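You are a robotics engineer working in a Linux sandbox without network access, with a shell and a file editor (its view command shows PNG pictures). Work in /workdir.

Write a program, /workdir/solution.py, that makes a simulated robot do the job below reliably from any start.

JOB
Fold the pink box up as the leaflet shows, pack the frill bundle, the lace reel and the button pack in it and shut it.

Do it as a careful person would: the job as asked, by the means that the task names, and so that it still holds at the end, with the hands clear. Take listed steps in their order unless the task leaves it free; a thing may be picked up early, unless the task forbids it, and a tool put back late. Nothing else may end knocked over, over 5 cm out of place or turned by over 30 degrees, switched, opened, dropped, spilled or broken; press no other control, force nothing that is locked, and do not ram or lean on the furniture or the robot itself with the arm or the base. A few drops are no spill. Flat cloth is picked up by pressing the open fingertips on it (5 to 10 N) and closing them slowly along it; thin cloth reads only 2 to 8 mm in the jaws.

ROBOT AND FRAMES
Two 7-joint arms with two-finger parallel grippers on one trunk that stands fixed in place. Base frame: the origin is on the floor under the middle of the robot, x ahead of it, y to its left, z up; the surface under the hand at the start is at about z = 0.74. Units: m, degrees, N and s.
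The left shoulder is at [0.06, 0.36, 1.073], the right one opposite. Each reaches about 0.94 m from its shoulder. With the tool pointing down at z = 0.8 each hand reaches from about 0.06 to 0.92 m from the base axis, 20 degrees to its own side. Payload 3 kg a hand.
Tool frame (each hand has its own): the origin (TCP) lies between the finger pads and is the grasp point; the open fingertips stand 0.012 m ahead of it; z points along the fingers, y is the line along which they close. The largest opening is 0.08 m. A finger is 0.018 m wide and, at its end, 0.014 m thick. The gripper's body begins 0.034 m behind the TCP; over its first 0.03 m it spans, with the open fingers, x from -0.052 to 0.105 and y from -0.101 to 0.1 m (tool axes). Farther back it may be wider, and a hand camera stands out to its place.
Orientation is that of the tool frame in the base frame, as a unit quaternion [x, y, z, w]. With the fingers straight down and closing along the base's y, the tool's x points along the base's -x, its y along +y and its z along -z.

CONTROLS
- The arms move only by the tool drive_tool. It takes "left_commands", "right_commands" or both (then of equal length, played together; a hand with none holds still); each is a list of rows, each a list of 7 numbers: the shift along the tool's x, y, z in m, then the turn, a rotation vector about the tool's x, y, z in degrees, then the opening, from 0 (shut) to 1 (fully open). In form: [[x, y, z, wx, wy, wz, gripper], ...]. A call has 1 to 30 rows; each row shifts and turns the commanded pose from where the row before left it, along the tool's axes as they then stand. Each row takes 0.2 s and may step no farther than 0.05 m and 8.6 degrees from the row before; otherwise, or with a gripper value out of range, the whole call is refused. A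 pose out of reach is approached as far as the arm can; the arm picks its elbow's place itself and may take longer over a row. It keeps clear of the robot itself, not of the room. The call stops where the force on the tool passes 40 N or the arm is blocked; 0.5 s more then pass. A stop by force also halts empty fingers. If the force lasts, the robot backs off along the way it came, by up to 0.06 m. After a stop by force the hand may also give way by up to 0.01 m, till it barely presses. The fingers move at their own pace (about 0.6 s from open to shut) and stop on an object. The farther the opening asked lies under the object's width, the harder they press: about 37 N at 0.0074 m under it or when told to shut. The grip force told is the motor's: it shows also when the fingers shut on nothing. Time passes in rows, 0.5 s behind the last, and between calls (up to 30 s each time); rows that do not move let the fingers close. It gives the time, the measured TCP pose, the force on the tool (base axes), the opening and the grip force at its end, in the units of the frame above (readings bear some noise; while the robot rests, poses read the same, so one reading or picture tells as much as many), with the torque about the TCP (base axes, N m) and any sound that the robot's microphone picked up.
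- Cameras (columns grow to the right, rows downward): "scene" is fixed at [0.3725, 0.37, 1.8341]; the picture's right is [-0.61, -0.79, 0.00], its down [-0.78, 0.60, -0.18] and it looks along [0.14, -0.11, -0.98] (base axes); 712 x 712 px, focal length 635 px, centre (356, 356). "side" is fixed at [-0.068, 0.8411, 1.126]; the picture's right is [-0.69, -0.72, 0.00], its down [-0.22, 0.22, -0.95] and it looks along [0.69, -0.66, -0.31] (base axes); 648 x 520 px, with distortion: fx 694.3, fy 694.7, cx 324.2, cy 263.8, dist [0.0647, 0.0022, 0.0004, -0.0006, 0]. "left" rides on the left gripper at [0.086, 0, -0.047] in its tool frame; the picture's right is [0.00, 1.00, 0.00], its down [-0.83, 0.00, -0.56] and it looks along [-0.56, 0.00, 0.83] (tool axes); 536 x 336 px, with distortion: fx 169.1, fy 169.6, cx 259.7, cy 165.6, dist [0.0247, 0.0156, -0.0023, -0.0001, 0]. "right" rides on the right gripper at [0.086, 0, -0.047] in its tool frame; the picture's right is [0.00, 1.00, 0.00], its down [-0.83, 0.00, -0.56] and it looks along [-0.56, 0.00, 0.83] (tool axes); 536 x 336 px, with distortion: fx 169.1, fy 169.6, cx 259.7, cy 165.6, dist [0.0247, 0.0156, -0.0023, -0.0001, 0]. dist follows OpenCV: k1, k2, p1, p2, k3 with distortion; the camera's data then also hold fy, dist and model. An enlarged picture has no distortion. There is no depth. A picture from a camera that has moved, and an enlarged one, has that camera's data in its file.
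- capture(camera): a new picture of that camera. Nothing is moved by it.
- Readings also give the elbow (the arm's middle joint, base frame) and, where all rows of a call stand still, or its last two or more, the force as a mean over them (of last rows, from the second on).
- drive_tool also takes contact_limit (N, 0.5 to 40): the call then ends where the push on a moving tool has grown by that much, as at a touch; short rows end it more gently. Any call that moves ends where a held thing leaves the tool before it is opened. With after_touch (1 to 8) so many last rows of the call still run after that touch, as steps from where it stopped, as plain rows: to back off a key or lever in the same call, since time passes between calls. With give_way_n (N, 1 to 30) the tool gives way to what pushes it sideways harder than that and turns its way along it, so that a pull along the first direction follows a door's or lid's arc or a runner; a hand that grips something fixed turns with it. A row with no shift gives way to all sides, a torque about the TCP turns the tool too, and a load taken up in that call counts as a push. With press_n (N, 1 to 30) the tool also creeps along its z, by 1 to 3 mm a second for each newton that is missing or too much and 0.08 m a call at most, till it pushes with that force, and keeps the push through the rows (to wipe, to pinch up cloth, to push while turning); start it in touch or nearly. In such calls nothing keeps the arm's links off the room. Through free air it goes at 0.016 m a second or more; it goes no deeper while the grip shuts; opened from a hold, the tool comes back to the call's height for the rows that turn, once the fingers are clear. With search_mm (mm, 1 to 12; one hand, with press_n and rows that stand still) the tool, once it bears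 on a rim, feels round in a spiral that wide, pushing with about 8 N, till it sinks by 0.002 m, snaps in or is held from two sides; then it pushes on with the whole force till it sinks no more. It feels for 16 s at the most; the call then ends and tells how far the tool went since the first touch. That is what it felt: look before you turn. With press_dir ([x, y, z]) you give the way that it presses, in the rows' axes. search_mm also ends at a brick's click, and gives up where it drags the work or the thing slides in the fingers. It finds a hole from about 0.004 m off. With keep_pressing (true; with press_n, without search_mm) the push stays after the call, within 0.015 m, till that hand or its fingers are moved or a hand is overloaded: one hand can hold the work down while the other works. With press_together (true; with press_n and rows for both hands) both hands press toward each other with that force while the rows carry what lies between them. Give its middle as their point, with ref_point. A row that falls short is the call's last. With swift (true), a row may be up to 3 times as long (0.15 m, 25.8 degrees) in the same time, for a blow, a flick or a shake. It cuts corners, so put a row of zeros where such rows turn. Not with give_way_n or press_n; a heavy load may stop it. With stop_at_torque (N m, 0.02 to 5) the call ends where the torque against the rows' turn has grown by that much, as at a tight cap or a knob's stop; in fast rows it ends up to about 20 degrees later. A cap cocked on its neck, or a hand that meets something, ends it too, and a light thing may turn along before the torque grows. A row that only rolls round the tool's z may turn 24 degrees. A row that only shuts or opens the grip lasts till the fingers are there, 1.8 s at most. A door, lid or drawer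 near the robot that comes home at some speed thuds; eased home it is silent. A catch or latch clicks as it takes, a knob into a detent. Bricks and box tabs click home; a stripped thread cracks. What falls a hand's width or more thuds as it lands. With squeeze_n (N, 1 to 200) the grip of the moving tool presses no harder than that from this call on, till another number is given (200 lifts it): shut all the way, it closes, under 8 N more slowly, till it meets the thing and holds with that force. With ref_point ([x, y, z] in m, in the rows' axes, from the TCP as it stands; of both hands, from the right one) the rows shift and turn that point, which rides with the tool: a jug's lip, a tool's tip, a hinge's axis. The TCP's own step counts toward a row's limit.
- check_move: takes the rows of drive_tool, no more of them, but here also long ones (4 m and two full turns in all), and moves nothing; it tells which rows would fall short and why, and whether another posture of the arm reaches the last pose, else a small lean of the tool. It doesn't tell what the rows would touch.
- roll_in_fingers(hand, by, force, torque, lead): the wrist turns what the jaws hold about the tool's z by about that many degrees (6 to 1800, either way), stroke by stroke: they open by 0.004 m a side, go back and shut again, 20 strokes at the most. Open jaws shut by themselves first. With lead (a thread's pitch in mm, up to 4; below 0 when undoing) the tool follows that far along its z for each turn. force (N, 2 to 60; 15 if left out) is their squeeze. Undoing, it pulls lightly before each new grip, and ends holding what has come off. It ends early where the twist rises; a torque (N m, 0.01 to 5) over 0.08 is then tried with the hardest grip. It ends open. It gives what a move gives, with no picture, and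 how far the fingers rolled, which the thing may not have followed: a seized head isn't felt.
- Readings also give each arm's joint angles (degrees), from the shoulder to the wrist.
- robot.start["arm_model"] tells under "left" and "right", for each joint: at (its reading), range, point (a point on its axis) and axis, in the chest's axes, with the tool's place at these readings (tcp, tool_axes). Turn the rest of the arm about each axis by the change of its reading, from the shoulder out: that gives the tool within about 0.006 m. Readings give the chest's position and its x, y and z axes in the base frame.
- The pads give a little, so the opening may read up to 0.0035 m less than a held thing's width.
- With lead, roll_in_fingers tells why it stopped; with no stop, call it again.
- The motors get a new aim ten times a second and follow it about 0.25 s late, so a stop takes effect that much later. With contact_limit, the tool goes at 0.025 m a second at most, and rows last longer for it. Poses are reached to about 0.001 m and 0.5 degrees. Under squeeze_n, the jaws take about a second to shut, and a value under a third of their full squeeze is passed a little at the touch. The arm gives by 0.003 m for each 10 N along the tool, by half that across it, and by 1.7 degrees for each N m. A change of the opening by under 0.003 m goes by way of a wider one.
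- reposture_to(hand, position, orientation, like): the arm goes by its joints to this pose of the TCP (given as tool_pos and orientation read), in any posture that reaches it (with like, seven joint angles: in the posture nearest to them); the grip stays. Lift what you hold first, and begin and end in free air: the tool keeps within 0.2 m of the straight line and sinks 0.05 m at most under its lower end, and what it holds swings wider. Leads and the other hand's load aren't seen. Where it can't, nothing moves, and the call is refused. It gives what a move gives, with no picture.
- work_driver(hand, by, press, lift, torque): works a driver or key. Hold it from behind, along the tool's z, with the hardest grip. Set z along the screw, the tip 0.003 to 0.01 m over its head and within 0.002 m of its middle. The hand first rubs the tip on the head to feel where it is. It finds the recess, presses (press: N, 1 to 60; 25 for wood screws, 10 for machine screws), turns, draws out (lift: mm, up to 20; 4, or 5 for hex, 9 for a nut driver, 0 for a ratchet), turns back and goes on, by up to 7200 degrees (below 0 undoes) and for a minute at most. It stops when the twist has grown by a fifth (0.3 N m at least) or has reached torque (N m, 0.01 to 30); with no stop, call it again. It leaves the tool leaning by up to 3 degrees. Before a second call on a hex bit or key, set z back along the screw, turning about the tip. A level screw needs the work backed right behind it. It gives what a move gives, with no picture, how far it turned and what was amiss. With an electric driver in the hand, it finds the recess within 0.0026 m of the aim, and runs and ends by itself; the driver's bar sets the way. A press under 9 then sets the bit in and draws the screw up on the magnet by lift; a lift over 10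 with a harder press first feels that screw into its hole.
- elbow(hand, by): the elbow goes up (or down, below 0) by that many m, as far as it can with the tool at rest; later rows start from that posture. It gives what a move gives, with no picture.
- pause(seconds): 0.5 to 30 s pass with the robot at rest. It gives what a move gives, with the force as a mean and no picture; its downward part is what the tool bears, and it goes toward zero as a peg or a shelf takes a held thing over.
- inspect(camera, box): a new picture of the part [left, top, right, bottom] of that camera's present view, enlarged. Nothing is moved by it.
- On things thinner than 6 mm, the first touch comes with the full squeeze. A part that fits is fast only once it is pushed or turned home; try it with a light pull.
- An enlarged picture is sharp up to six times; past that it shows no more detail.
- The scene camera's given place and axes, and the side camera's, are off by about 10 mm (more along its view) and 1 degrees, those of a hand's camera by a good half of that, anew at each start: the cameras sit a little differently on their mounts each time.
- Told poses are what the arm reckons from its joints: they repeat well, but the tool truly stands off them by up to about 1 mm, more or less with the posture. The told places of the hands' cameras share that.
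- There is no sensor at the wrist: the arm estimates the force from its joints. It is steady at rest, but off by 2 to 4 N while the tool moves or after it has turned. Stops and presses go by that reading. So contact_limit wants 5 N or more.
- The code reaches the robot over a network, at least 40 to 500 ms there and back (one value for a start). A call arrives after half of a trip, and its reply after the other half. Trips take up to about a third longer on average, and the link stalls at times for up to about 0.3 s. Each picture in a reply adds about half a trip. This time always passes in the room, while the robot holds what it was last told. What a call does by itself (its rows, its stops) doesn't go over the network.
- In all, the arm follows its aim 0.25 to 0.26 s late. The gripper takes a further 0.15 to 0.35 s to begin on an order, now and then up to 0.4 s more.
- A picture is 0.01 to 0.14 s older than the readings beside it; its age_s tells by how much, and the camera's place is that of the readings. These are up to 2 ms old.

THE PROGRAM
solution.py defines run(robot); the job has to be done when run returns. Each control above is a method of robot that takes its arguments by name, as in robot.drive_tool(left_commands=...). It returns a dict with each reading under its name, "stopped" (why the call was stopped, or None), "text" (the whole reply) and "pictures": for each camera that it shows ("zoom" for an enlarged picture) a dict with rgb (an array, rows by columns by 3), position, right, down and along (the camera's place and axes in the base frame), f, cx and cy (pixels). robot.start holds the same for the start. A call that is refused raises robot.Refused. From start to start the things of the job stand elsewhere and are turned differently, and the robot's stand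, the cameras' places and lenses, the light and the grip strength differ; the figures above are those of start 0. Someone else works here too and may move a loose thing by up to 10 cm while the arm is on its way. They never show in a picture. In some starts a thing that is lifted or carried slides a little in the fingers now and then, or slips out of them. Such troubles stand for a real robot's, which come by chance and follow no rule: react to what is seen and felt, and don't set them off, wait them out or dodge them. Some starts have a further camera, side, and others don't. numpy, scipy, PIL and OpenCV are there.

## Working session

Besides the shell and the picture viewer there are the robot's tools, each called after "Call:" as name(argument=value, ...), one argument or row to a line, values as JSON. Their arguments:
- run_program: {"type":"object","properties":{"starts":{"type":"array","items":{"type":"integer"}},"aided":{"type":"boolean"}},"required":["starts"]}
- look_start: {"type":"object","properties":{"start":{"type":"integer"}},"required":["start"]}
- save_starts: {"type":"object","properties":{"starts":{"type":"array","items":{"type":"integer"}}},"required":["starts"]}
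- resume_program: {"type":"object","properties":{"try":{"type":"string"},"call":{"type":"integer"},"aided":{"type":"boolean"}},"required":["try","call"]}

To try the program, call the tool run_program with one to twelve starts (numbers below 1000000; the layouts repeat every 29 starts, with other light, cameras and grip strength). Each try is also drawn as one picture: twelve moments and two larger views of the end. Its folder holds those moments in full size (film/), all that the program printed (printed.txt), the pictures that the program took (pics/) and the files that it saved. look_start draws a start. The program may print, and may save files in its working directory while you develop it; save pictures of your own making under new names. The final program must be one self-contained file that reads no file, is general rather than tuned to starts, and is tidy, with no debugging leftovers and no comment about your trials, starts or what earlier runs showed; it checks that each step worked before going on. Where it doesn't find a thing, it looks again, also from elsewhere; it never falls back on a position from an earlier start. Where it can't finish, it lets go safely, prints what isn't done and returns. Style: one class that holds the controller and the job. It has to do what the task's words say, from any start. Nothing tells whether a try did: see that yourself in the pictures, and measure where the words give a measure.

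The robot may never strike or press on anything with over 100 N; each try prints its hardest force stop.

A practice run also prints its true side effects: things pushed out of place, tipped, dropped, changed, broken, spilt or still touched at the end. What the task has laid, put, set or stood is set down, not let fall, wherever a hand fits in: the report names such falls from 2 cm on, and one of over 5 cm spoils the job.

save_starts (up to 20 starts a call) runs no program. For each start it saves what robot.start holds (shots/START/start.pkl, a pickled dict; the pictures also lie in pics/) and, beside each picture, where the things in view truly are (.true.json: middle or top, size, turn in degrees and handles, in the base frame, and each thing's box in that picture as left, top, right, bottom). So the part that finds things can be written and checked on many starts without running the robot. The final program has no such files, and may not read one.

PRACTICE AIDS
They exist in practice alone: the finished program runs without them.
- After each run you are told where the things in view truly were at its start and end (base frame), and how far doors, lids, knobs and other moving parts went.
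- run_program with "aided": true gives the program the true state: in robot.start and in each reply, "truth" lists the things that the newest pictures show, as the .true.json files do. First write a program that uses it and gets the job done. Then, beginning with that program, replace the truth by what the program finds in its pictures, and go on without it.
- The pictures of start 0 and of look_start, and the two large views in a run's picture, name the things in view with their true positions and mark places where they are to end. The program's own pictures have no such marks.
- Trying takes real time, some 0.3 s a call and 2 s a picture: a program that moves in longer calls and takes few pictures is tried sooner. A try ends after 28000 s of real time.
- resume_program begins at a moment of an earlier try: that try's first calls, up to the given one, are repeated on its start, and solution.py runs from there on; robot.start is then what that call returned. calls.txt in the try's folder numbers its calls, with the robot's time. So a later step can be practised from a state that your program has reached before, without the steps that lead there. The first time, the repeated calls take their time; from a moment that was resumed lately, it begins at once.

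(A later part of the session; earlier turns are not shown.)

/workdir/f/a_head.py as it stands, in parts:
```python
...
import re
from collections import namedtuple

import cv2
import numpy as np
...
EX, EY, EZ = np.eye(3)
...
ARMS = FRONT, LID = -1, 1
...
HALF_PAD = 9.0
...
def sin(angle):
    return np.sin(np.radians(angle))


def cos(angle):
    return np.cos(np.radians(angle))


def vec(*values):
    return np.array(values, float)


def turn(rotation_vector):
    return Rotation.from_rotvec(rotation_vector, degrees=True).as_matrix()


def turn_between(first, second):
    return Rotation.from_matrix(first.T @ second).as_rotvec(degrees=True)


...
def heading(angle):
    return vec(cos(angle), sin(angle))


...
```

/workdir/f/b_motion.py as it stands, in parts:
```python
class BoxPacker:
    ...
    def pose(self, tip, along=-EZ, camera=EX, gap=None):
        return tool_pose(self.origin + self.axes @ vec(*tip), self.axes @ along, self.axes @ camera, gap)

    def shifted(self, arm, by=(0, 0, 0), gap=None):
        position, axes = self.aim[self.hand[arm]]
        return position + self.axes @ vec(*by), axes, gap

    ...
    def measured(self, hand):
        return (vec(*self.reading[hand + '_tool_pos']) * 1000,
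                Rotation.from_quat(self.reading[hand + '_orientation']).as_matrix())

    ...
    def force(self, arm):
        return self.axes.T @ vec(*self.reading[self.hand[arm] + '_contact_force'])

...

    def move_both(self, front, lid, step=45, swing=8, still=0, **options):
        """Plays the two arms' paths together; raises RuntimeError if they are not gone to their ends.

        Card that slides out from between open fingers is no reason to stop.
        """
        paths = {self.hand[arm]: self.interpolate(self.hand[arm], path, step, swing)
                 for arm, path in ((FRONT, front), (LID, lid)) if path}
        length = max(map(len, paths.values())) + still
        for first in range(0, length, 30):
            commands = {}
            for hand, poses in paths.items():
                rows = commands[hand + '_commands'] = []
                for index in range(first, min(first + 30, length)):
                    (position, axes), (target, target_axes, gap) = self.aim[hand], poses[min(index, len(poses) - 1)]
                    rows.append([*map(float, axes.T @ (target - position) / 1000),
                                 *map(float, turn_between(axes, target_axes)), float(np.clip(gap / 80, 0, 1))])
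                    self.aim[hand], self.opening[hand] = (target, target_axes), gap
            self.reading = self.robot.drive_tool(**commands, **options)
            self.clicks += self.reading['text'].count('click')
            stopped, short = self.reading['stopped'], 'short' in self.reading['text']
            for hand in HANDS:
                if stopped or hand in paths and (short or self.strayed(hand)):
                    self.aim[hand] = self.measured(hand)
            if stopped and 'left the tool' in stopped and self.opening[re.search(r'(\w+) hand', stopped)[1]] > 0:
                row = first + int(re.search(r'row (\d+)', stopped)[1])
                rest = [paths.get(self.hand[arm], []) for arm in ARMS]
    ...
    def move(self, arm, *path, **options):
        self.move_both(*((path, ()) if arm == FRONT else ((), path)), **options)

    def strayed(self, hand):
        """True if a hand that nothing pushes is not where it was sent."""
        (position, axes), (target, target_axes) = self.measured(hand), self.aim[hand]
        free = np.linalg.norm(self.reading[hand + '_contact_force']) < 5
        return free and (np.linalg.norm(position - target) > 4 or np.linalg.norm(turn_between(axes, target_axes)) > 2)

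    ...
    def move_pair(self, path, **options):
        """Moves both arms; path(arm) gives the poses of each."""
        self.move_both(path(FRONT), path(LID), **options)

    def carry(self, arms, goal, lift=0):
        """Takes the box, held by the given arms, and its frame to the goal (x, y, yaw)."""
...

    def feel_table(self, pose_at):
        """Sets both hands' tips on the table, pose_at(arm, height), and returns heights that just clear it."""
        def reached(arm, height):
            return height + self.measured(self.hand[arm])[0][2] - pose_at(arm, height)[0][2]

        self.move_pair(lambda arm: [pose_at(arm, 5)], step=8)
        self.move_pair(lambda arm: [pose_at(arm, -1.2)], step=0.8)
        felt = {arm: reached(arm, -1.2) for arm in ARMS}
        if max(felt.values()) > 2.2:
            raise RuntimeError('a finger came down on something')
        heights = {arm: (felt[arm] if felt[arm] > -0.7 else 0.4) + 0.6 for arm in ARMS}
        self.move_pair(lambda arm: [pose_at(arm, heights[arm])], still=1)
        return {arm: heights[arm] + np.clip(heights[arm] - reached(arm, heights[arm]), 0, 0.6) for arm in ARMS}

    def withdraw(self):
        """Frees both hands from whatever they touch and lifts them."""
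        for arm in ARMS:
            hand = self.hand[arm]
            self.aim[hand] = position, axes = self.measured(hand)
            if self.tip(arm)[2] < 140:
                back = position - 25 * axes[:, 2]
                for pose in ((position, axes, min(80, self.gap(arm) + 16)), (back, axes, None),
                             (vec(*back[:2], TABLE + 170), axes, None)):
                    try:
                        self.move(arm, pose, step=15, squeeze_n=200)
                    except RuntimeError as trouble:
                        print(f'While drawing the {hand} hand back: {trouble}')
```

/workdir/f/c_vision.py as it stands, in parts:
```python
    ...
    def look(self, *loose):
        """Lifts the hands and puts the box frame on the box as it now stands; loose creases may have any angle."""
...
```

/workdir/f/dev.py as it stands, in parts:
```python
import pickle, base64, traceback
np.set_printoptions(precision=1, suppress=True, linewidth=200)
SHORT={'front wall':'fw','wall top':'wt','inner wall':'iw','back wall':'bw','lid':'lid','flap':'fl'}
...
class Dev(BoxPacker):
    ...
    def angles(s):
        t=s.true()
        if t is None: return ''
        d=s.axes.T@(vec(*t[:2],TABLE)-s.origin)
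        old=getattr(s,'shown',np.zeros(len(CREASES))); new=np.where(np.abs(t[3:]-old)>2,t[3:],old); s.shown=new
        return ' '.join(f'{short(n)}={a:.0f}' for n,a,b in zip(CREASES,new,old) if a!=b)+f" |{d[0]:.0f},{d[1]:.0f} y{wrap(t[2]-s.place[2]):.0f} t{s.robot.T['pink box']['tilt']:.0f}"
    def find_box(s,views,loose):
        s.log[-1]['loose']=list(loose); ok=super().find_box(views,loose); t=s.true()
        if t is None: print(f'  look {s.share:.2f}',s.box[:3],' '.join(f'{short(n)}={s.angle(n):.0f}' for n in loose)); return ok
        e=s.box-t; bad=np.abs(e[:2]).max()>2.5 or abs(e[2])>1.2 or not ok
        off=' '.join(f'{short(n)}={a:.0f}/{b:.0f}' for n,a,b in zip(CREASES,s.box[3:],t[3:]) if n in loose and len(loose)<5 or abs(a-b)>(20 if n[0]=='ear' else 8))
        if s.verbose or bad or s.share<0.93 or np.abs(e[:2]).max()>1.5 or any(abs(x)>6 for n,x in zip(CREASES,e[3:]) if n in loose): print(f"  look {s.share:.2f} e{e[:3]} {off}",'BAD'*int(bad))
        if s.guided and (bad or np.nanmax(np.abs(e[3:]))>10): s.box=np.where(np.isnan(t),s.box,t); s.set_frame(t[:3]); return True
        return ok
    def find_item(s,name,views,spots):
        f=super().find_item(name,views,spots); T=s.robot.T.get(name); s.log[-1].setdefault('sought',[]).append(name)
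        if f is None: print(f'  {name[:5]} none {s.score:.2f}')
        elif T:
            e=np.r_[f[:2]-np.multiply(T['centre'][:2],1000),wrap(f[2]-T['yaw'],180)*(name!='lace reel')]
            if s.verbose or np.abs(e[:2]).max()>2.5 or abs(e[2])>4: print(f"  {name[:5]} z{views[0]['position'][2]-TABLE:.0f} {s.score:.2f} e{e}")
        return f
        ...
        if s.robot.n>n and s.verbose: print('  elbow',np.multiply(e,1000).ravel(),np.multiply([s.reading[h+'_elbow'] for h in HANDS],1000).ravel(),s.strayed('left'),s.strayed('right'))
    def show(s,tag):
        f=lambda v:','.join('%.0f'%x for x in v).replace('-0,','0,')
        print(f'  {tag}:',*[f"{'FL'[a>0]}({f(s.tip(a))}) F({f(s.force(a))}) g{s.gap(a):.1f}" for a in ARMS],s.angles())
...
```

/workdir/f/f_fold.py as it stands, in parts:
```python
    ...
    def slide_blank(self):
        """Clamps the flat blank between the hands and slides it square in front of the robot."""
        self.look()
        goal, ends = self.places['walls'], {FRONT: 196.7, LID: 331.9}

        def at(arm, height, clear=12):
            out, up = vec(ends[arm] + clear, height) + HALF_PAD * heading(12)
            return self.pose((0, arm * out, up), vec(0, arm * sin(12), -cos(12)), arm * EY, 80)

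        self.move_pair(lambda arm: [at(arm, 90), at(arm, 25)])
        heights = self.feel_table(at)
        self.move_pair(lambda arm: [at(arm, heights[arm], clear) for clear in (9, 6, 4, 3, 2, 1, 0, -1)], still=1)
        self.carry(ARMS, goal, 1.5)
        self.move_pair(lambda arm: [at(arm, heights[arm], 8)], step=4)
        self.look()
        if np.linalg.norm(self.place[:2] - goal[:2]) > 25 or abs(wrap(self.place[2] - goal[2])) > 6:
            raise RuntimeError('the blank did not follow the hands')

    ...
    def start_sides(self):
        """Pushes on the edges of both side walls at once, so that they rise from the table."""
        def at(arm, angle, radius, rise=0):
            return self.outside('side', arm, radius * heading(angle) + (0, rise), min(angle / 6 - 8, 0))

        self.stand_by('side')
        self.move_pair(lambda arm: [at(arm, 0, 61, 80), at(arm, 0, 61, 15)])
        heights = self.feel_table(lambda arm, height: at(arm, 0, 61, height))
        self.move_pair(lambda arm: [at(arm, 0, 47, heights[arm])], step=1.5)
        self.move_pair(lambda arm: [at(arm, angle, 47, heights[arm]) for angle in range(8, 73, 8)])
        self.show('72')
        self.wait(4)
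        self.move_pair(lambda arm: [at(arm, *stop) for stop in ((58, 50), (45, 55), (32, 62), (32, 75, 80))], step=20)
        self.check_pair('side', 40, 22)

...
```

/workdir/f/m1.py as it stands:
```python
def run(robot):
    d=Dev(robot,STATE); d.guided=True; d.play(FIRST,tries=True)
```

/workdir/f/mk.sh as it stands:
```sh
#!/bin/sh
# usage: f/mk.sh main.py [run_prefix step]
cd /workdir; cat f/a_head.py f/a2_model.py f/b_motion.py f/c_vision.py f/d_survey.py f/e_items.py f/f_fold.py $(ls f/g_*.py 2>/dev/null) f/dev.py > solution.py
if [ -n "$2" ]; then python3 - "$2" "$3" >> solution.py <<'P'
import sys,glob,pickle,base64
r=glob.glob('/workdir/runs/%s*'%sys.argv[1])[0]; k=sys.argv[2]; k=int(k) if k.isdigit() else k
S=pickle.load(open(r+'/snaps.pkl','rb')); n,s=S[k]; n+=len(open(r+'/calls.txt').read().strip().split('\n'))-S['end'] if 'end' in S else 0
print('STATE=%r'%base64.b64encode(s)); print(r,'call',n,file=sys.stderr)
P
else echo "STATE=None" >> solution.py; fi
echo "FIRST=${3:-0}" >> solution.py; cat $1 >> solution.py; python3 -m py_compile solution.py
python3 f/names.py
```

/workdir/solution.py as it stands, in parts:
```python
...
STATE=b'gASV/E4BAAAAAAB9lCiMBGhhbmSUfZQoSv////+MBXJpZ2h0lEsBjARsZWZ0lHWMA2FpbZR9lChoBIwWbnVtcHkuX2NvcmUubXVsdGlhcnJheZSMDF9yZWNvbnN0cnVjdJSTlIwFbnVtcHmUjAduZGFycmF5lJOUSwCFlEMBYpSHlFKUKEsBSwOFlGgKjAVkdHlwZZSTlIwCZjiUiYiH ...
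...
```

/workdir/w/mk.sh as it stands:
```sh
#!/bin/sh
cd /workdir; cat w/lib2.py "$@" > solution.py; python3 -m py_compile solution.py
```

Call:
resume_program(
  try="049_start15",
  call=31,
)

```text
start 15: the program ran to its end; ended at 235 s after 77 calls; force stops 11, the hardest at 40 N; side effects: none; picture: runs/051_start15/film.png
truly, at the start (base frame, m): pink box middle [0.461, -0.08, 0.741], turned 24.0 degrees; frill bundle middle [0.507, 0.34, 0.75], turned 96.0 degrees; pink box inside top [0.461, -0.078, 0.743], turned 24.0 degrees; lace reel middle [0.499, -0.544, 0.75], turned -15.0 degrees; button pack middle [0.4, -0.47, 0.75], turned -50.0 degrees; box leaflet middle [0.815, -0.066, 0.873], turned -103.0 degrees; pink box right side middle [0.579, -0.028, 0.741], turned to 0.0 degrees (shut 90.0, open 0.0); pink box right front ear middle [0.622, -0.126, 0.741], turned to -0.0 degrees (shut 90.0, open 0.0); pink box right back ear middle [0.535, 0.071, 0.741], turned to 0.0 degrees (shut 90.0, open 0.0); pink box inner wall middle [0.53, -0.233, 0.741], turned to -0.0 degrees (shut 90.0, open 0.0); pink box left front ear middle [0.388, -0.23, 0.741], turned to -0.0 degrees (shut 90.0, open 0.0); pink box wall top middle [0.518, -0.206, 0.741], turned to -0.0 degrees (shut 90.0, open 0.0); pink box right lid wing middle [0.482, 0.164, 0.741], turned to 0.0 degrees (shut 90.0, open 0.0); pink box front wall middle [0.505, -0.179, 0.741], turned to -0.0 degrees (shut 90.0, open 0.0); pink box back wall middle [0.418, 0.019, 0.741], turned to -0.0 degrees (shut 90.0, open 0.0); yellow t-shirt middle [0.672, -0.544, 0.748], its own corners (two of the hem, then the upper outer ends) [[0.738, -0.423, 0.742], [0.731, -0.424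, 0.756], [0.809, -0.524, 0.749], [0.819, -0.535, 0.75]], the middle of its top edge [0.576, -0.446, 0.763], 32% lying open
truly, at the end (base frame, m): pink box middle [0.461, -0.08, 0.741], turned 24.0 degrees; frill bundle middle [0.456, 0.401, 0.75], turned 91.0 degrees; pink box inside top [0.461, -0.078, 0.743], turned 24.0 degrees; lace reel middle [0.499, -0.544, 0.75], turned -15.0 degrees; button pack middle [0.4, -0.47, 0.75], turned -50.0 degrees; pink box lid flap middle [0.336, 0.204, 0.741], turned to 0.0 degrees (shut 90.0, open 0.0); pink box inner wall middle [0.53, -0.233, 0.741], turned to -0.0 degrees (shut 90.0, open 0.0); pink box wall top middle [0.518, -0.206, 0.741], turned to -0.0 degrees (shut 90.0, open 0.0); pink box front wall middle [0.505, -0.179, 0.741], turned to -0.0 degrees (shut 90.0, open 0.0); pink box lid middle [0.376, 0.113, 0.741], turned to 0.0 degrees (shut 90.0, open 0.0); pink box left front ear middle [0.388, -0.23, 0.741], turned to -0.0 degrees (shut 90.0, open 0.0); pink box right front ear middle [0.622, -0.126, 0.741], turned to -0.0 degrees (shut 90.0, open 0.0); pink box right lid wing middle [0.482, 0.164, 0.741], turned to 0.0 degrees (shut 90.0, open 0.0); pink box left lid wing middle [0.267, 0.069, 0.741], turned to 0.0 degrees (shut 90.0, open 0.0); pink box back wall middle [0.418, 0.019, 0.741], turned to -0.0 degrees (shut 90.0, open 0.0); pink box left side middle [0.344, -0.132, 0.741], turned to 0.0 degrees (shut 90.0, open 0.0)
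truly, parts that move: pink box right side turns from 90 (shut) to 0 (open) degrees: 0 at the start, 0 to 0 on the way, 0 at the end; pink box right front ear turns from 90 (shut) to 0 (open) degrees: -0 at the start, -0 to -0 on the way, -0 at the end; pink box right back ear turns from 90 (shut) to 0 (open) degrees: 0 at the start, 0 to 0 on the way, 0 at the end; pink box inner wall turns from 90 (shut) to 0 (open) degrees: -0 at the start, -0 to -0 on the way, -0 at the end; pink box left front ear turns from 90 (shut) to 0 (open) degrees: -0 at the start, -0 to -0 on the way, -0 at the end; pink box wall top turns from 90 (shut) to 0 (open) degrees: -0 at the start, -0 to -0 on the way, -0 at the end; pink box right lid wing turns from 90 (shut) to 0 (open) degrees: 0 at the start, 0 to 0 on the way, 0 at the end; pink box front wall turns from 90 (shut) to 0 (open) degrees: -0 at the start, -0 to -0 on the way, -0 at the end
  look 0.98 [462.  -80.2  23.7] 
1.5 ['STOProw 4 (left h', '0.4/0.7', '0.3/0.9', '0.2/0.8', 'STOProw 4 (left h', 'STOProw 4 (left h']
0.8 ['STOProw 6 (left h', '0.3/0.7', '0.2/0.8', '0.1/0.8', 'STOProw 4 (left h', '0.1/0.9']
0.4 ['0.1/0.7', '0.1/0.9', '0.3/0.6', '0.2/0.6', 'STOProw 3 (left h', '0.3/0.6']
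0.2 ['0.1/0.8', '0.1/0.6', '0.1/0.6', '0.1/0.8', 'STOProw 18 (left ', '0.1/1.0']
-0.6 ['0.4/1.0 -2/-0', '0.3/0.7 -2/-2', '0.5/0.9 -4/-1', '0.3/0.8 -3/1']
-0.3 ['0.3/0.8 -1/2', '0.7/1.0 -2/0', '0.4/0.9 -3/1', '0.3/0.8 -2/0']
0 ['0.8/0.7 -3/1', '0.6/0.7 -3/0', '1.0/1.0 -4/0', 'STOProw 8 (left h']
0.3 ['0.3/0.7 -3/0', '0.3/0.7 -2/1', '0.5/0.7 -2/-0', '0.6/0.8 -4/-1']
0.6 ['STOProw 4 (right ', '0.4/0.6 -2/0', '0.3/0.9 -2/-1', '0.5/1.2 -2/1']
```

```bash
cd /workdir/f; python3 - <<'E'
s=open('b_motion.py').read()
i=s.index("    def feel_table"); j=s.index("    def withdraw")
s=s[:i]+'''    def feel_table(self, pose_at):
        """Sets both hands' tips on the table, pose_at(arm, height), and returns heights that keep them lightly on it."""
        for arm in ARMS:
            for _ in range(5):
                self.move(arm, pose_at(arm, 3), step=8)
                with suppress(RuntimeError):
                    self.move(arm, pose_at(arm, -1), step=0.4)
                    break
        felt = {arm: self.measured(self.hand[arm])[0][2] - pose_at(arm, 0)[0][2] for arm in ARMS}
        if max(felt.values()) > 2.2:
            raise RuntimeError('a finger did not come down on the table')
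        return {arm: max(felt[arm] - 0.8, -1.2) for arm in ARMS}

'''+s[j:]
open('b_motion.py','w').write(s)
s=open('a_head.py').read().replace("from collections import namedtuple\n","from collections import namedtuple\nfrom contextlib import suppress\n"); open('a_head.py','w').write(s)
E
cat > m2.py <<'E'
def run(robot):
    d=Dev(robot,STATE); d.look(); ends={FRONT: 196.7, LID: 331.9}
    def at(arm, height, clear=12):
        out, up = vec(ends[arm] + clear, height) + HALF_PAD * heading(12)
        return d.pose((0, arm * out, up), vec(0, arm * sin(12), -cos(12)), arm * EY, 80)
    d.move_pair(lambda arm: [at(arm, 90), at(arm, 25)])
    H=d.feel_table(at); print(H)
    d.move_pair(lambda arm: [at(arm, H[arm], clear) for clear in (9, 6, 4, 3, 2, 1)], still=1)
    for c in (0,-1,-1.5,-2,-2.5,-3,-4):
        d.move_pair(lambda arm: [at(arm, H[arm], c)], still=2); d.show(c)
E
cd ..; f/mk.sh f/m2.py 049_start15 2
```

```text
/workdir/runs/049_start15 call 31
```

Call:
resume_program(
  try="049_start15",
  call=31,
  aided=true,
)

```text
start 15: the program crashed; ended at 62 s after 9 calls; force stops 1, the hardest at 40 N; side effects: none; picture: runs/052_start15/film.png
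truly, at the start (base frame, m): pink box middle [0.461, -0.08, 0.741], turned 24.0 degrees; frill bundle middle [0.507, 0.34, 0.75], turned 96.0 degrees; pink box inside top [0.461, -0.078, 0.743], turned 24.0 degrees; lace reel middle [0.499, -0.544, 0.75], turned -15.0 degrees; button pack middle [0.4, -0.47, 0.75], turned -50.0 degrees; box leaflet middle [0.815, -0.066, 0.873], turned -103.0 degrees; pink box right side middle [0.579, -0.028, 0.741], turned to 0.0 degrees (shut 90.0, open 0.0); pink box right front ear middle [0.622, -0.126, 0.741], turned to -0.0 degrees (shut 90.0, open 0.0); pink box right back ear middle [0.535, 0.071, 0.741], turned to 0.0 degrees (shut 90.0, open 0.0); pink box inner wall middle [0.53, -0.233, 0.741], turned to -0.0 degrees (shut 90.0, open 0.0); pink box left front ear middle [0.388, -0.23, 0.741], turned to -0.0 degrees (shut 90.0, open 0.0); pink box wall top middle [0.518, -0.206, 0.741], turned to -0.0 degrees (shut 90.0, open 0.0); pink box right lid wing middle [0.482, 0.164, 0.741], turned to 0.0 degrees (shut 90.0, open 0.0); pink box front wall middle [0.505, -0.179, 0.741], turned to -0.0 degrees (shut 90.0, open 0.0); pink box back wall middle [0.418, 0.019, 0.741], turned to -0.0 degrees (shut 90.0, open 0.0); yellow t-shirt middle [0.672, -0.544, 0.748], its own corners (two of the hem, then the upper outer ends) [[0.738, -0.423, 0.742], [0.731, -0.424, 0.756], [0.809, -0.524, 0.749], [0.819, -0.535, 0.75]], the middle of its top edge [0.576, -0.446, 0.763], 32% lying open
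truly, at the end (base frame, m): pink box middle [0.461, -0.08, 0.741], turned 24.0 degrees; frill bundle middle [0.456, 0.401, 0.75], turned 91.0 degrees; pink box inside top [0.461, -0.078, 0.743], turned 24.0 degrees; lace reel middle [0.499, -0.544, 0.75], turned -15.0 degrees; button pack middle [0.4, -0.47, 0.75], turned -50.0 degrees; pink box lid flap middle [0.336, 0.204, 0.741], turned to 0.0 degrees (shut 90.0, open 0.0); pink box inner wall middle [0.53, -0.233, 0.741], turned to -0.0 degrees (shut 90.0, open 0.0); pink box wall top middle [0.518, -0.206, 0.741], turned to -0.0 degrees (shut 90.0, open 0.0); pink box front wall middle [0.505, -0.179, 0.741], turned to -0.0 degrees (shut 90.0, open 0.0); pink box lid middle [0.376, 0.113, 0.741], turned to 0.0 degrees (shut 90.0, open 0.0); pink box left front ear middle [0.388, -0.23, 0.741], turned to -0.0 degrees (shut 90.0, open 0.0); pink box right front ear middle [0.622, -0.126, 0.741], turned to -0.0 degrees (shut 90.0, open 0.0); pink box right lid wing middle [0.482, 0.164, 0.741], turned to 0.0 degrees (shut 90.0, open 0.0); pink box left lid wing middle [0.267, 0.069, 0.741], turned to 0.0 degrees (shut 90.0, open 0.0); pink box back wall middle [0.418, 0.019, 0.741], turned to -0.0 degrees (shut 90.0, open 0.0); pink box left side middle [0.344, -0.132, 0.741], turned to 0.0 degrees (shut 90.0, open 0.0)
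truly, parts that move: pink box right side turns from 90 (shut) to 0 (open) degrees: 0 at the start, 0 to 0 on the way, 0 at the end; pink box right front ear turns from 90 (shut) to 0 (open) degrees: -0 at the start, -0 to -0 on the way, -0 at the end; pink box right back ear turns from 90 (shut) to 0 (open) degrees: 0 at the start, 0 to 0 on the way, 0 at the end; pink box inner wall turns from 90 (shut) to 0 (open) degrees: -0 at the start, -0 to -0 on the way, -0 at the end; pink box left front ear turns from 90 (shut) to 0 (open) degrees: -0 at the start, -0 to -0 on the way, -0 at the end; pink box wall top turns from 90 (shut) to 0 (open) degrees: -0 at the start, -0 to -0 on the way, -0 at the end; pink box right lid wing turns from 90 (shut) to 0 (open) degrees: 0 at the start, 0 to 0 on the way, 0 at the end; pink box front wall turns from 90 (shut) to 0 (open) degrees: -0 at the start, -0 to -0 on the way, -0 at the end
{-1: np.float64(-0.7089764261655092), 1: np.float64(-0.1089764261656001)}
  STOP 9: F(0,-217,2) F(2,5,-1) g80.0 L(1,353,3) F(-1,1,2) g80.0  |1,1 y1 t0
    []
Traceback (most recent call last):
  File "solution.py", line 1162, in run
    d.move_pair(lambda arm: [at(arm, H[arm], clear) for clear in (9, 6, 4, 3, 2, 1)], still=1)
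    ~~~~~~~~~~~^^^^^^^^^^^^^^^^^^^^^^^^^^^^^^^^^^^^^^^^^^^^^^^^^^^^^^^^^^^^^^^^^^^^^^^^^^^^^^^
  File "solution.py", line 267, in move_pair
    self.move_both(path(FRONT), path(LID), **options)
    ~~~~~~~~~~~~~~^^^^^^^^^^^^^^^^^^^^^^^^^^^^^^^^^^^
  File "solution.py", line 1129, in move_both
    try: super().move_both(front,lid,**kw)
         ~~~~~~~~~~~~~~~~~^^^^^^^^^^^^^^^^
  File "solution.py", line 242, in move_both
    raise RuntimeError(stopped or 'a pose is out of reach')
RuntimeError: stopped in row 3 (left hand): the force on the tool passed its limit at 40 N (the readings are from after the stop); the commanded pose is now the measured one
```

```bash
cd /workdir/f; cat > m2.py <<'E'
def run(robot):
    d=Dev(robot,STATE); d.look(); ends={FRONT: 196.7, LID: 331.9}
    def at(arm, height, clear=12):
        out, up = vec(ends[arm] + clear, height) + HALF_PAD * heading(12)
        return d.pose((0, arm * out, up), vec(0, arm * sin(12), -cos(12)), arm * EY, 80)
    d.move_pair(lambda arm: [at(arm, 90), at(arm, 25), at(arm,7)],still=2)
    z=lambda a,h=0:h+d.measured(d.hand[a])[0][2]-at(a,h)[0][2]
    def mv(p,**k):
        try: BoxPacker.move_both(d,p(FRONT),p(LID),**k); return ''
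        except RuntimeError as e: return 'STOP'+str(e)[11:24]
    for step in (1.5,0.6):
        o=[]
        for i in range(6):
            mv(lambda a:[at(a,10,-8-i),at(a,6,-8-i)],step=4)
            r=mv(lambda a:[at(a,1,-8-i)],step=step); o.append(r or f'{z(FRONT):.1f}/{z(LID):.1f}')
        print(step,o)
    for off in (2.2,1.8,1.4,1.0):
        H={FRONT:0.2+off,LID:0.7+off}; o=[]
        mv(lambda a:[at(a,8,-8),at(a,8,12),at(a,4,12)],step=5); mv(lambda a:[at(a,H[a],12)],step=.6); o.append(f'{z(FRONT)-.2:.1f}/{z(LID)-.7:.1f}')
        for c in (3,-1,-2,-3):
            r=mv(lambda a:[at(a,H[a],c)],step=1.5,still=1); o.append(r or f'{c}: {z(FRONT)-.2:.1f}/{z(LID)-.7:.1f} {d.force(FRONT)[1]:.0f}/{d.force(LID)[1]:.0f}')
        print(off,o,d.angles())
        mv(lambda a:[at(a,H[a]+1,3)],step=2)
E
cd ..; f/mk.sh f/m2.py 049_start15 2
```

```text
/workdir/runs/049_start15 call 31
```

Call:
resume_program(
  try="049_start15",
  call=31,
  aided=true,
)

```text
start 15: the program ran to its end; ended at 134 s after 56 calls; force stops 0; side effects: none; picture: runs/053_start15/film.png
truly, at the start (base frame, m): pink box middle [0.461, -0.08, 0.741], turned 24.0 degrees; frill bundle middle [0.507, 0.34, 0.75], turned 96.0 degrees; pink box inside top [0.461, -0.078, 0.743], turned 24.0 degrees; lace reel middle [0.499, -0.544, 0.75], turned -15.0 degrees; button pack middle [0.4, -0.47, 0.75], turned -50.0 degrees; box leaflet middle [0.815, -0.066, 0.873], turned -103.0 degrees; pink box right side middle [0.579, -0.028, 0.741], turned to 0.0 degrees (shut 90.0, open 0.0); pink box right front ear middle [0.622, -0.126, 0.741], turned to -0.0 degrees (shut 90.0, open 0.0); pink box right back ear middle [0.535, 0.071, 0.741], turned to 0.0 degrees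 (shut 90.0, open 0.0); pink box inner wall middle [0.53, -0.233, 0.741], turned to -0.0 degrees (shut 90.0, open 0.0); pink box left front ear middle [0.388, -0.23, 0.741], turned to -0.0 degrees (shut 90.0, open 0.0); pink box wall top middle [0.518, -0.206, 0.741], turned to -0.0 degrees (shut 90.0, open 0.0); pink box right lid wing middle [0.482, 0.164, 0.741], turned to 0.0 degrees (shut 90.0, open 0.0); pink box front wall middle [0.505, -0.179, 0.741], turned to -0.0 degrees (shut 90.0, open 0.0); pink box back wall middle [0.418, 0.019, 0.741], turned to -0.0 degrees (shut 90.0, open 0.0); yellow t-shirt middle [0.672, -0.544, 0.748], its own corners (two of the hem, then the upper outer ends) [[0.738, -0.423, 0.742], [0.731, -0.424, 0.756], [0.809, -0.524, 0.749], [0.819, -0.535, 0.75]], the middle of its top edge [0.576, -0.446, 0.763], 32% lying open
truly, at the end (base frame, m): pink box middle [0.461, -0.078, 0.741], turned 24.0 degrees; frill bundle middle [0.456, 0.401, 0.75], turned 91.0 degrees; pink box inside top [0.46, -0.077, 0.743], turned 24.0 degrees; lace reel middle [0.499, -0.544, 0.75], turned -15.0 degrees; button pack middle [0.4, -0.47, 0.75], turned -50.0 degrees; pink box lid flap middle [0.335, 0.205, 0.742], turned to -0.0 degrees (shut 90.0, open 0.0); pink box inner wall middle [0.529, -0.231, 0.742], turned to 0.0 degrees (shut 90.0, open 0.0); pink box wall top middle [0.517, -0.205, 0.742], turned to -0.0 degrees (shut 90.0, open 0.0); pink box front wall middle [0.505, -0.177, 0.742], turned to 0.0 degrees (shut 90.0, open 0.0); pink box lid middle [0.375, 0.115, 0.742], turned to 0.0 degrees (shut 90.0, open 0.0); pink box left front ear middle [0.388, -0.228, 0.742], turned to 0.0 degrees (shut 90.0, open 0.0); pink box right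 front ear middle [0.622, -0.125, 0.742], turned to 0.0 degrees (shut 90.0, open 0.0); pink box right lid wing middle [0.481, 0.166, 0.742], turned to 0.0 degrees (shut 90.0, open 0.0); pink box left lid wing middle [0.266, 0.07, 0.742], turned to 0.0 degrees (shut 90.0, open 0.0); pink box back wall middle [0.417, 0.021, 0.741], turned to -0.0 degrees (shut 90.0, open 0.0); pink box left side middle [0.344, -0.13, 0.742], turned to 0.0 degrees (shut 90.0, open 0.0)
truly, parts that move: pink box right side turns from 90 (shut) to 0 (open) degrees: 0 at the start, 0 to 0 on the way, -0 at the end; pink box right front ear turns from 90 (shut) to 0 (open) degrees: -0 at the start, -0 to -0 on the way, 0 at the end; pink box right back ear turns from 90 (shut) to 0 (open) degrees: 0 at the start, 0 to 0 on the way, 0 at the end; pink box inner wall turns from 90 (shut) to 0 (open) degrees: -0 at the start, -0 to -0 on the way, 0 at the end; pink box left front ear turns from 90 (shut) to 0 (open) degrees: -0 at the start, -0 to -0 on the way, 0 at the end; pink box wall top turns from 90 (shut) to 0 (open) degrees: -0 at the start, -0 to -0 on the way, -0 at the end; pink box right lid wing turns from 90 (shut) to 0 (open) degrees: 0 at the start, 0 to 0 on the way, 0 at the end; pink box front wall turns from 90 (shut) to 0 (open) degrees: -0 at the start, -0 to -0 on the way, 0 at the end
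1.5 ['3.0/3.4', '3.3/3.6', '3.2/3.6', '3.0/3.5', '3.2/3.7', '3.2/3.5']
0.6 ['3.1/3.8', '3.3/3.6', '3.1/3.8', '3.5/3.7', '3.9/3.7', '4.4/3.9']
2.2 ['6.2/5.0', '3: 5.1/4.9 5/-1', '-1: 5.1/4.8 4/0', '-2: 5.2/4.8 5/0', '-3: 5.3/4.9 4/0']  |1,1 y0 t0
1.8 ['5.0/4.9', '3: 4.8/4.5 4/1', '-1: 5.3/4.7 3/0', '-2: 5.3/4.6 3/1', '-3: 5.4/4.8 3/1']  |1,1 y0 t0
1.4 ['4.7/4.4', '3: 5.0/3.9 3/2', '-1: 5.1/4.1 3/1', '-2: 5.0/4.1 4/1', '-3: 5.0/4.0 4/2']  |1,1 y0 t0
1.0 ['5.0/4.2', '3: 1.1/3.5 4/0', '-1: 0.8/3.5 4/1', '-2: 0.9/3.4 5/1', '-3: 1.1/3.4 4/1']  |0,2 y0 t0
```

```bash
cd /workdir/f; cat > m2.py <<'E'
def run(robot):
    d=Dev(robot,STATE); d.strayed=lambda h:False
    def at(arm, height, lean=12):
        return d.pose((0, arm * 200+60, 100+height), vec(0, arm * sin(lean), -cos(lean)), arm * EY, 80)
    err=lambda:' '.join(str(d.axes.T@(d.measured(d.hand[a])[0]-d.aim[d.hand[a]][0])) for a in ARMS)
    d.move_pair(lambda arm: [at(arm, 0)],still=2); print(err())
    for step in (1.5,0.6,0.4,0.23):
        for i in range(5):
            d.move_pair(lambda a:[at(a,-5)],step=step); d.move_pair(lambda a:[at(a,0)])
        print(step,err())
    print(d.reading['text'][:1500]); print(list(d.reading))
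E
cd ..; f/mk.sh f/m2.py 049_start15 2
```

```text
/workdir/runs/049_start15 call 31
```

Call:
resume_program(
  try="049_start15",
  call=31,
)

```text
start 15: the program ran to its end; ended at 126 s after 41 calls; force stops 0; side effects: none; picture: runs/054_start15/film.png
truly, at the start (base frame, m): pink box middle [0.461, -0.08, 0.741], turned 24.0 degrees; frill bundle middle [0.507, 0.34, 0.75], turned 96.0 degrees; pink box inside top [0.461, -0.078, 0.743], turned 24.0 degrees; lace reel middle [0.499, -0.544, 0.75], turned -15.0 degrees; button pack middle [0.4, -0.47, 0.75], turned -50.0 degrees; box leaflet middle [0.815, -0.066, 0.873], turned -103.0 degrees; pink box right side middle [0.579, -0.028, 0.741], turned to 0.0 degrees (shut 90.0, open 0.0); pink box right front ear middle [0.622, -0.126, 0.741], turned to -0.0 degrees (shut 90.0, open 0.0); pink box right back ear middle [0.535, 0.071, 0.741], turned to 0.0 degrees (shut 90.0, open 0.0); pink box inner wall middle [0.53, -0.233, 0.741], turned to -0.0 degrees (shut 90.0, open 0.0); pink box left front ear middle [0.388, -0.23, 0.741], turned to -0.0 degrees (shut 90.0, open 0.0); pink box wall top middle [0.518, -0.206, 0.741], turned to -0.0 degrees (shut 90.0, open 0.0); pink box right lid wing middle [0.482, 0.164, 0.741], turned to 0.0 degrees (shut 90.0, open 0.0); pink box front wall middle [0.505, -0.179, 0.741], turned to -0.0 degrees (shut 90.0, open 0.0); pink box back wall middle [0.418, 0.019, 0.741], turned to -0.0 degrees (shut 90.0, open 0.0); yellow t-shirt middle [0.672, -0.544, 0.748], its own corners (two of the hem, then the upper outer ends) [[0.738, -0.423, 0.742], [0.731, -0.424, 0.756], [0.809, -0.524, 0.749], [0.819, -0.535, 0.75]], the middle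 of its top edge [0.576, -0.446, 0.763], 32% lying open
truly, at the end (base frame, m): pink box middle [0.461, -0.08, 0.741], turned 24.0 degrees; frill bundle middle [0.456, 0.401, 0.75], turned 91.0 degrees; pink box inside top [0.461, -0.078, 0.743], turned 24.0 degrees; lace reel middle [0.499, -0.544, 0.75], turned -15.0 degrees; button pack middle [0.4, -0.47, 0.75], turned -50.0 degrees; pink box wall top middle [0.518, -0.206, 0.741], turned to -0.0 degrees (shut 90.0, open 0.0); pink box inner wall middle [0.53, -0.233, 0.741], turned to -0.0 degrees (shut 90.0, open 0.0); pink box front wall middle [0.505, -0.179, 0.741], turned to -0.0 degrees (shut 90.0, open 0.0); pink box lid middle [0.376, 0.113, 0.741], turned to 0.0 degrees (shut 90.0, open 0.0); pink box lid flap middle [0.336, 0.204, 0.741], turned to 0.0 degrees (shut 90.0, open 0.0); pink box left lid wing middle [0.267, 0.069, 0.741], turned to 0.0 degrees (shut 90.0, open 0.0); pink box right lid wing middle [0.482, 0.164, 0.741], turned to 0.0 degrees (shut 90.0, open 0.0); pink box left front ear middle [0.388, -0.23, 0.741], turned to -0.0 degrees (shut 90.0, open 0.0); pink box right front ear middle [0.622, -0.126, 0.741], turned to -0.0 degrees (shut 90.0, open 0.0); pink box back wall middle [0.418, 0.019, 0.741], turned to -0.0 degrees (shut 90.0, open 0.0); pink box left side middle [0.344, -0.132, 0.741], turned to 0.0 degrees (shut 90.0, open 0.0)
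truly, parts that move: pink box right side turns from 90 (shut) to 0 (open) degrees: 0 at the start, 0 to 0 on the way, 0 at the end; pink box right front ear turns from 90 (shut) to 0 (open) degrees: -0 at the start, -0 to -0 on the way, -0 at the end; pink box right back ear turns from 90 (shut) to 0 (open) degrees: 0 at the start, 0 to 0 on the way, 0 at the end; pink box inner wall turns from 90 (shut) to 0 (open) degrees: -0 at the start, -0 to -0 on the way, -0 at the end; pink box left front ear turns from 90 (shut) to 0 (open) degrees: -0 at the start, -0 to -0 on the way, -0 at the end; pink box wall top turns from 90 (shut) to 0 (open) degrees: -0 at the start, -0 to -0 on the way, -0 at the end; pink box right lid wing turns from 90 (shut) to 0 (open) degrees: 0 at the start, 0 to 0 on the way, 0 at the end; pink box front wall turns from 90 (shut) to 0 (open) degrees: -0 at the start, -0 to -0 on the way, -0 at the end
[-0.1 -0.1 -0.8] [1.1 1.1 0.2]
1.5 [-0.5  0.8 -0.3] [ 1.  -0.1  0.3]
0.6 [-0.3  0.8  2.3] [ 1.8 -0.   2.4]
0.4 [0.3 2.  0.8] [ 1.9 -1.4  0.4]
0.23 [-0.2 -2.9  4.1] [1.4 2.6 3.9]
t: 125.7
left_tool_pos: [0.3557, 0.1576, 0.8556]
left_orientation: [0.546, 0.831, 0.057, -0.087]
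left_contact_force: [0.4, 1.7, 0.8]
left_wrist_torque: [-0.24, 0.27, 0.09]
left_finger_gap: 0.08
left_finger_force: 0.0
left_joint angles: [19.9, -1.2, 16.0, 156.8, -10.1, 35.2, -21.9]
left_elbow: [0.12, 0.3141, 1.3909]
right_tool_pos: [0.518, -0.2086, 0.8558]
right_orientation: [0.832, -0.545, 0.087, 0.057]
right_contact_force: [-3.3, 1.4, -2.8]
right_wrist_torque: [-0.16, -0.51, -0.11]
right_finger_gap: 0.08
right_finger_force: 0.1
right_joint angles: [44.8, 12.9, -24.1, 141.0, -14.8, 27.4, -79.1]
right_elbow: [0.186, -0.2831, 1.3641]
left joints allow a turn about the tool's z of: [180.0, -140.0]
right joints allow a turn about the tool's z of: [250.0, -140.0]
chest position: [0.0001, 0.0002, 1.0729]
chest axes: [[1.0, 0.0, -0.0001], [0.0, 1.0, 0.0], [0.0001, 0.0, 1.0]]
['stopped', 'text', 't', 'left_tool_pos', 'left_orientation', 'left_contact_force', 'left_wrist_torque', 'left_finger_gap', 'left_finger_force', 'left_joint angles', 'left_elbow', 'right_tool_pos', 'right_orientation', 'right_contact_force', 'right_wrist_torque', 'right_finger_gap', 'right_finger_force', 'right_joint angles', 'right_elbow', "left joints allow a turn about the tool's z of", "right joints allow a turn about the tool's z of", 'chest position', 'chest axes', 'pictures']
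```

```bash
cd /workdir/f; python3 - <<'E'
def sub(f,a,b):
    s=open(f).read(); assert s.count(a)==1,(f,a,s.count(a)); open(f,'w').write(s.replace(a,b))
sub('b_motion.py','''            commands = {}
            for hand, poses in paths.items():
                rows = commands[hand + '_commands'] = []
                for index in range(first, min(first + 30, length)):
                    (position, axes), (target, target_axes, gap) = self.aim[hand], poses[min(index, len(poses) - 1)]
                    rows.append([*map(float, axes.T @ (target - position) / 1000),
                                 *map(float, turn_between(axes, target_axes)), float(np.clip(gap / 80, 0, 1))])
                    self.aim[hand], self.opening[hand] = (target, target_axes), gap
''','''            commands = {hand + '_commands': [self.row_to(hand, *poses[min(index, len(poses) - 1)])
                                             for index in range(first, min(first + 30, length))]
                        for hand, poses in paths.items()}
''')
sub('b_motion.py','''    def move_both(self''','''    def row_to(self, hand, target, target_axes, gap):
        """The next row toward a pose. Rows are rounded as the robot rounds them, so that no error adds up."""
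        position, axes = self.aim[hand]
        shift, spin = np.round(axes.T @ (target - position), 1), np.round(turn_between(axes, target_axes), 1)
        self.aim[hand], self.opening[hand] = (position + axes @ shift, axes @ turn(spin)), gap
        return [*map(float, shift / 1000), *map(float, spin), float(np.clip(gap / 80, 0, 1))]

    def move_both(self''')
E
cat > m2.py <<'E'
def run(robot):
    d=Dev(robot,STATE); d.strayed=lambda h:False
    def at(arm, height, lean=12,c=0):
        return d.pose((0, arm * 200+60, 100+height), vec(0, arm * sin(lean), -cos(lean)), arm * EY+c*EX, 80)
    err=lambda:' '.join(str(d.axes.T@(d.measured(d.hand[a])[0]-d.aim[d.hand[a]][0]))+str(turn_between(d.measured(d.hand[a])[1],d.aim[d.hand[a]][1])) for a in ARMS)
    d.move_pair(lambda arm: [at(arm, 0)],still=2); print(err())
    for step in (0.6,0.23):
        for i in range(4):
            d.move_pair(lambda a:[at(a,-5)],step=step); d.move_pair(lambda a:[at(a,0)])
        print(step,err())
    for sw in (1.13,2.37):
        for i in range(4):
            d.move_pair(lambda a:[at(a,60,25,0.5)],swing=sw); d.move_pair(lambda a:[at(a,0)])
        print(sw,err())
E
cd ..; f/mk.sh f/m2.py 049_start15 2
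```

```text
/workdir/runs/049_start15 call 31
```

Call:
resume_program(
  try="049_start15",
  call=31,
)

```text
start 15: the program ran to its end; ended at 136 s after 33 calls; force stops 0; side effects: none; picture: runs/055_start15/film.png
truly, at the start (base frame, m): pink box middle [0.461, -0.08, 0.741], turned 24.0 degrees; frill bundle middle [0.507, 0.34, 0.75], turned 96.0 degrees; pink box inside top [0.461, -0.078, 0.743], turned 24.0 degrees; lace reel middle [0.499, -0.544, 0.75], turned -15.0 degrees; button pack middle [0.4, -0.47, 0.75], turned -50.0 degrees; box leaflet middle [0.815, -0.066, 0.873], turned -103.0 degrees; pink box right side middle [0.579, -0.028, 0.741], turned to 0.0 degrees (shut 90.0, open 0.0); pink box right front ear middle [0.622, -0.126, 0.741], turned to -0.0 degrees (shut 90.0, open 0.0); pink box right back ear middle [0.535, 0.071, 0.741], turned to 0.0 degrees (shut 90.0, open 0.0); pink box inner wall middle [0.53, -0.233, 0.741], turned to -0.0 degrees (shut 90.0, open 0.0); pink box left front ear middle [0.388, -0.23, 0.741], turned to -0.0 degrees (shut 90.0, open 0.0); pink box wall top middle [0.518, -0.206, 0.741], turned to -0.0 degrees (shut 90.0, open 0.0); pink box right lid wing middle [0.482, 0.164, 0.741], turned to 0.0 degrees (shut 90.0, open 0.0); pink box front wall middle [0.505, -0.179, 0.741], turned to -0.0 degrees (shut 90.0, open 0.0); pink box back wall middle [0.418, 0.019, 0.741], turned to -0.0 degrees (shut 90.0, open 0.0); yellow t-shirt middle [0.672, -0.544, 0.748], its own corners (two of the hem, then the upper outer ends) [[0.738, -0.423, 0.742], [0.731, -0.424, 0.756], [0.809, -0.524, 0.749], [0.819, -0.535, 0.75]], the middle of its top edge [0.576, -0.446, 0.763],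 32% lying open
truly, at the end (base frame, m): pink box middle [0.461, -0.08, 0.741], turned 24.0 degrees; frill bundle middle [0.456, 0.401, 0.75], turned 91.0 degrees; pink box inside top [0.461, -0.078, 0.743], turned 24.0 degrees; lace reel middle [0.499, -0.544, 0.75], turned -15.0 degrees; button pack middle [0.4, -0.47, 0.75], turned -50.0 degrees; pink box wall top middle [0.518, -0.206, 0.741], turned to -0.0 degrees (shut 90.0, open 0.0); pink box front wall middle [0.505, -0.179, 0.741], turned to -0.0 degrees (shut 90.0, open 0.0); pink box inner wall middle [0.53, -0.233, 0.741], turned to -0.0 degrees (shut 90.0, open 0.0); pink box lid middle [0.376, 0.113, 0.741], turned to 0.0 degrees (shut 90.0, open 0.0); pink box lid flap middle [0.336, 0.204, 0.741], turned to 0.0 degrees (shut 90.0, open 0.0); pink box right lid wing middle [0.482, 0.164, 0.741], turned to 0.0 degrees (shut 90.0, open 0.0); pink box left lid wing middle [0.267, 0.069, 0.741], turned to 0.0 degrees (shut 90.0, open 0.0); pink box left front ear middle [0.388, -0.23, 0.741], turned to -0.0 degrees (shut 90.0, open 0.0); pink box right front ear middle [0.622, -0.126, 0.741], turned to -0.0 degrees (shut 90.0, open 0.0); pink box back wall middle [0.418, 0.019, 0.741], turned to -0.0 degrees (shut 90.0, open 0.0); pink box left side middle [0.344, -0.132, 0.741], turned to 0.0 degrees (shut 90.0, open 0.0)
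truly, parts that move: pink box right side turns from 90 (shut) to 0 (open) degrees: 0 at the start, 0 to 0 on the way, 0 at the end; pink box right front ear turns from 90 (shut) to 0 (open) degrees: -0 at the start, -0 to -0 on the way, -0 at the end; pink box right back ear turns from 90 (shut) to 0 (open) degrees: 0 at the start, 0 to 0 on the way, 0 at the end; pink box inner wall turns from 90 (shut) to 0 (open) degrees: -0 at the start, -0 to -0 on the way, -0 at the end; pink box left front ear turns from 90 (shut) to 0 (open) degrees: -0 at the start, -0 to -0 on the way, -0 at the end; pink box wall top turns from 90 (shut) to 0 (open) degrees: -0 at the start, -0 to -0 on the way, -0 at the end; pink box right lid wing turns from 90 (shut) to 0 (open) degrees: 0 at the start, 0 to 0 on the way, 0 at the end; pink box front wall turns from 90 (shut) to 0 (open) degrees: -0 at the start, -0 to -0 on the way, -0 at the end
[-0.1  0.1 -0.6][ 0.1 -0.1  0.1] [ 1.5  1.3 -0.3][ 0.2  0.3 -0.1]
0.6 [-0.3  0.1  0.1][-0.  -0.2 -0.1] [ 0.9  1.  -0. ][ 0.2  0.3 -0.1]
0.23 [-0.4  0.4  0.3][-0.  -0.2 -0.1] [ 1.   0.9 -0.3][ 0.2  0.3 -0.1]
1.13 [-0.4 -0.3 -0.5][-0.1  0.2  0.1] [1.3 1.  0. ][ 0.2  0.  -0.1]
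2.37 [ 0.1 -0.1 -0.3][-0.2 -0.1  0. ] [ 0.9  1.  -0.1][ 0.1 -0.1 -0.4]
```

```bash
cd /workdir/f; python3 - <<'E'
def sub(f,a,b):
    s=open(f).read(); assert s.count(a)==1,(f,a,s.count(a)); open(f,'w').write(s.replace(a,b))
s=open('b_motion.py').read()
i=s.index("    def feel_table"); j=s.index("    def withdraw")
s=s[:i]+'''    def reach_edges(self, pose_at):
        """Sets the fingertips beside two edges of the flat card and returns their heights, just clear of the table.

        pose_at(arm, height, clear) is the pose that far outside the edge. The table's height is felt on the card.
        """
        self.move_pair(lambda arm: [pose_at(arm, 90, -10), pose_at(arm, 22, -10)])
        self.move_pair(lambda arm: [pose_at(arm, 6, -10)], step=8)
        self.move_pair(lambda arm: [pose_at(arm, 0.8, -10)], step=1)
        felt = {arm: self.measured(self.hand[arm])[0][2] - pose_at(arm, 0, 0)[0][2] for arm in ARMS}
        if max(felt.values()) > 6:
            raise RuntimeError('something lies on the card or under it')
        heights = {arm: min(felt[arm] - 1.8, 2.4) for arm in ARMS}
        self.move_pair(lambda arm: [pose_at(arm, 12, -8), pose_at(arm, 12, 8), pose_at(arm, 6, 8)], step=8)
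        self.move_pair(lambda arm: [pose_at(arm, heights[arm], 8)], step=1)
        return heights

'''+s[j:]
open('b_motion.py','w').write(s)
sub('a_head.py',"from contextlib import suppress\n","")
sub('f_fold.py',"""        self.move_pair(lambda arm: [at(arm, 90), at(arm, 25)])
        heights = self.feel_table(at)
        self.move_pair(lambda arm: [at(arm, heights[arm], clear) for clear in (9, 6, 4, 3, 2, 1, 0, -1)], still=1)
        self.carry(ARMS, goal, 1.5)
        self.move_pair(lambda arm: [at(arm, heights[arm], 8)], step=4)
""","""        heights = self.reach_edges(at)
        self.move_pair(lambda arm: [at(arm, heights[arm], -1.5)], step=1.2, still=1)
        self.show('clamp')
        self.move_pair(lambda arm: [self.shifted(arm, 1.5 * EZ)])
        self.carry(ARMS, goal)
        self.show('carried')
        self.move_pair(lambda arm: [at(arm, heights[arm] + 1.5, 8)], step=4)
""")
sub('f_fold.py',"def at(arm, height, clear=12):","def at(arm, height, clear):")
sub('f_fold.py',"""        self.move_pair(lambda arm: [at(arm, 0, 61, 80), at(arm, 0, 61, 15)])
        heights = self.feel_table(lambda arm, height: at(arm, 0, 61, height))
""","""        heights = self.reach_edges(lambda arm, height, clear: at(arm, 0, 53 + clear, height))
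""")
sub('dev.py',"    def show(s,tag):","""    def strayed(s,h):
        r=super().strayed(h)
        if r: print('  strayed',s.robot.n,h,s.measured(h)[0]-s.aim[h][0],turn_between(s.measured(h)[1],s.aim[h][1]))
        return r
    def show(s,tag):""")
sub('dev.py',"np.set_printoptions","import sys\nnp.set_printoptions")
sub('dev.py',"or s.share<0.93 or np.abs(e[:2]).max()>1.5 or any(abs(x)>6","or s.share<0.9 or any(abs(x)>8")
sub('dev.py',"bad=np.abs(e[:2]).max()>2.5","bad=np.abs(e[:2]).max()>3")
sub('dev.py',"np.abs(e[:2]).max()>2.5 or abs(e[2])>4","np.abs(e[:2]).max()>4 or abs(e[2])>7")
E
cd ..; f/mk.sh f/m1.py
```

```text
(no output)
```

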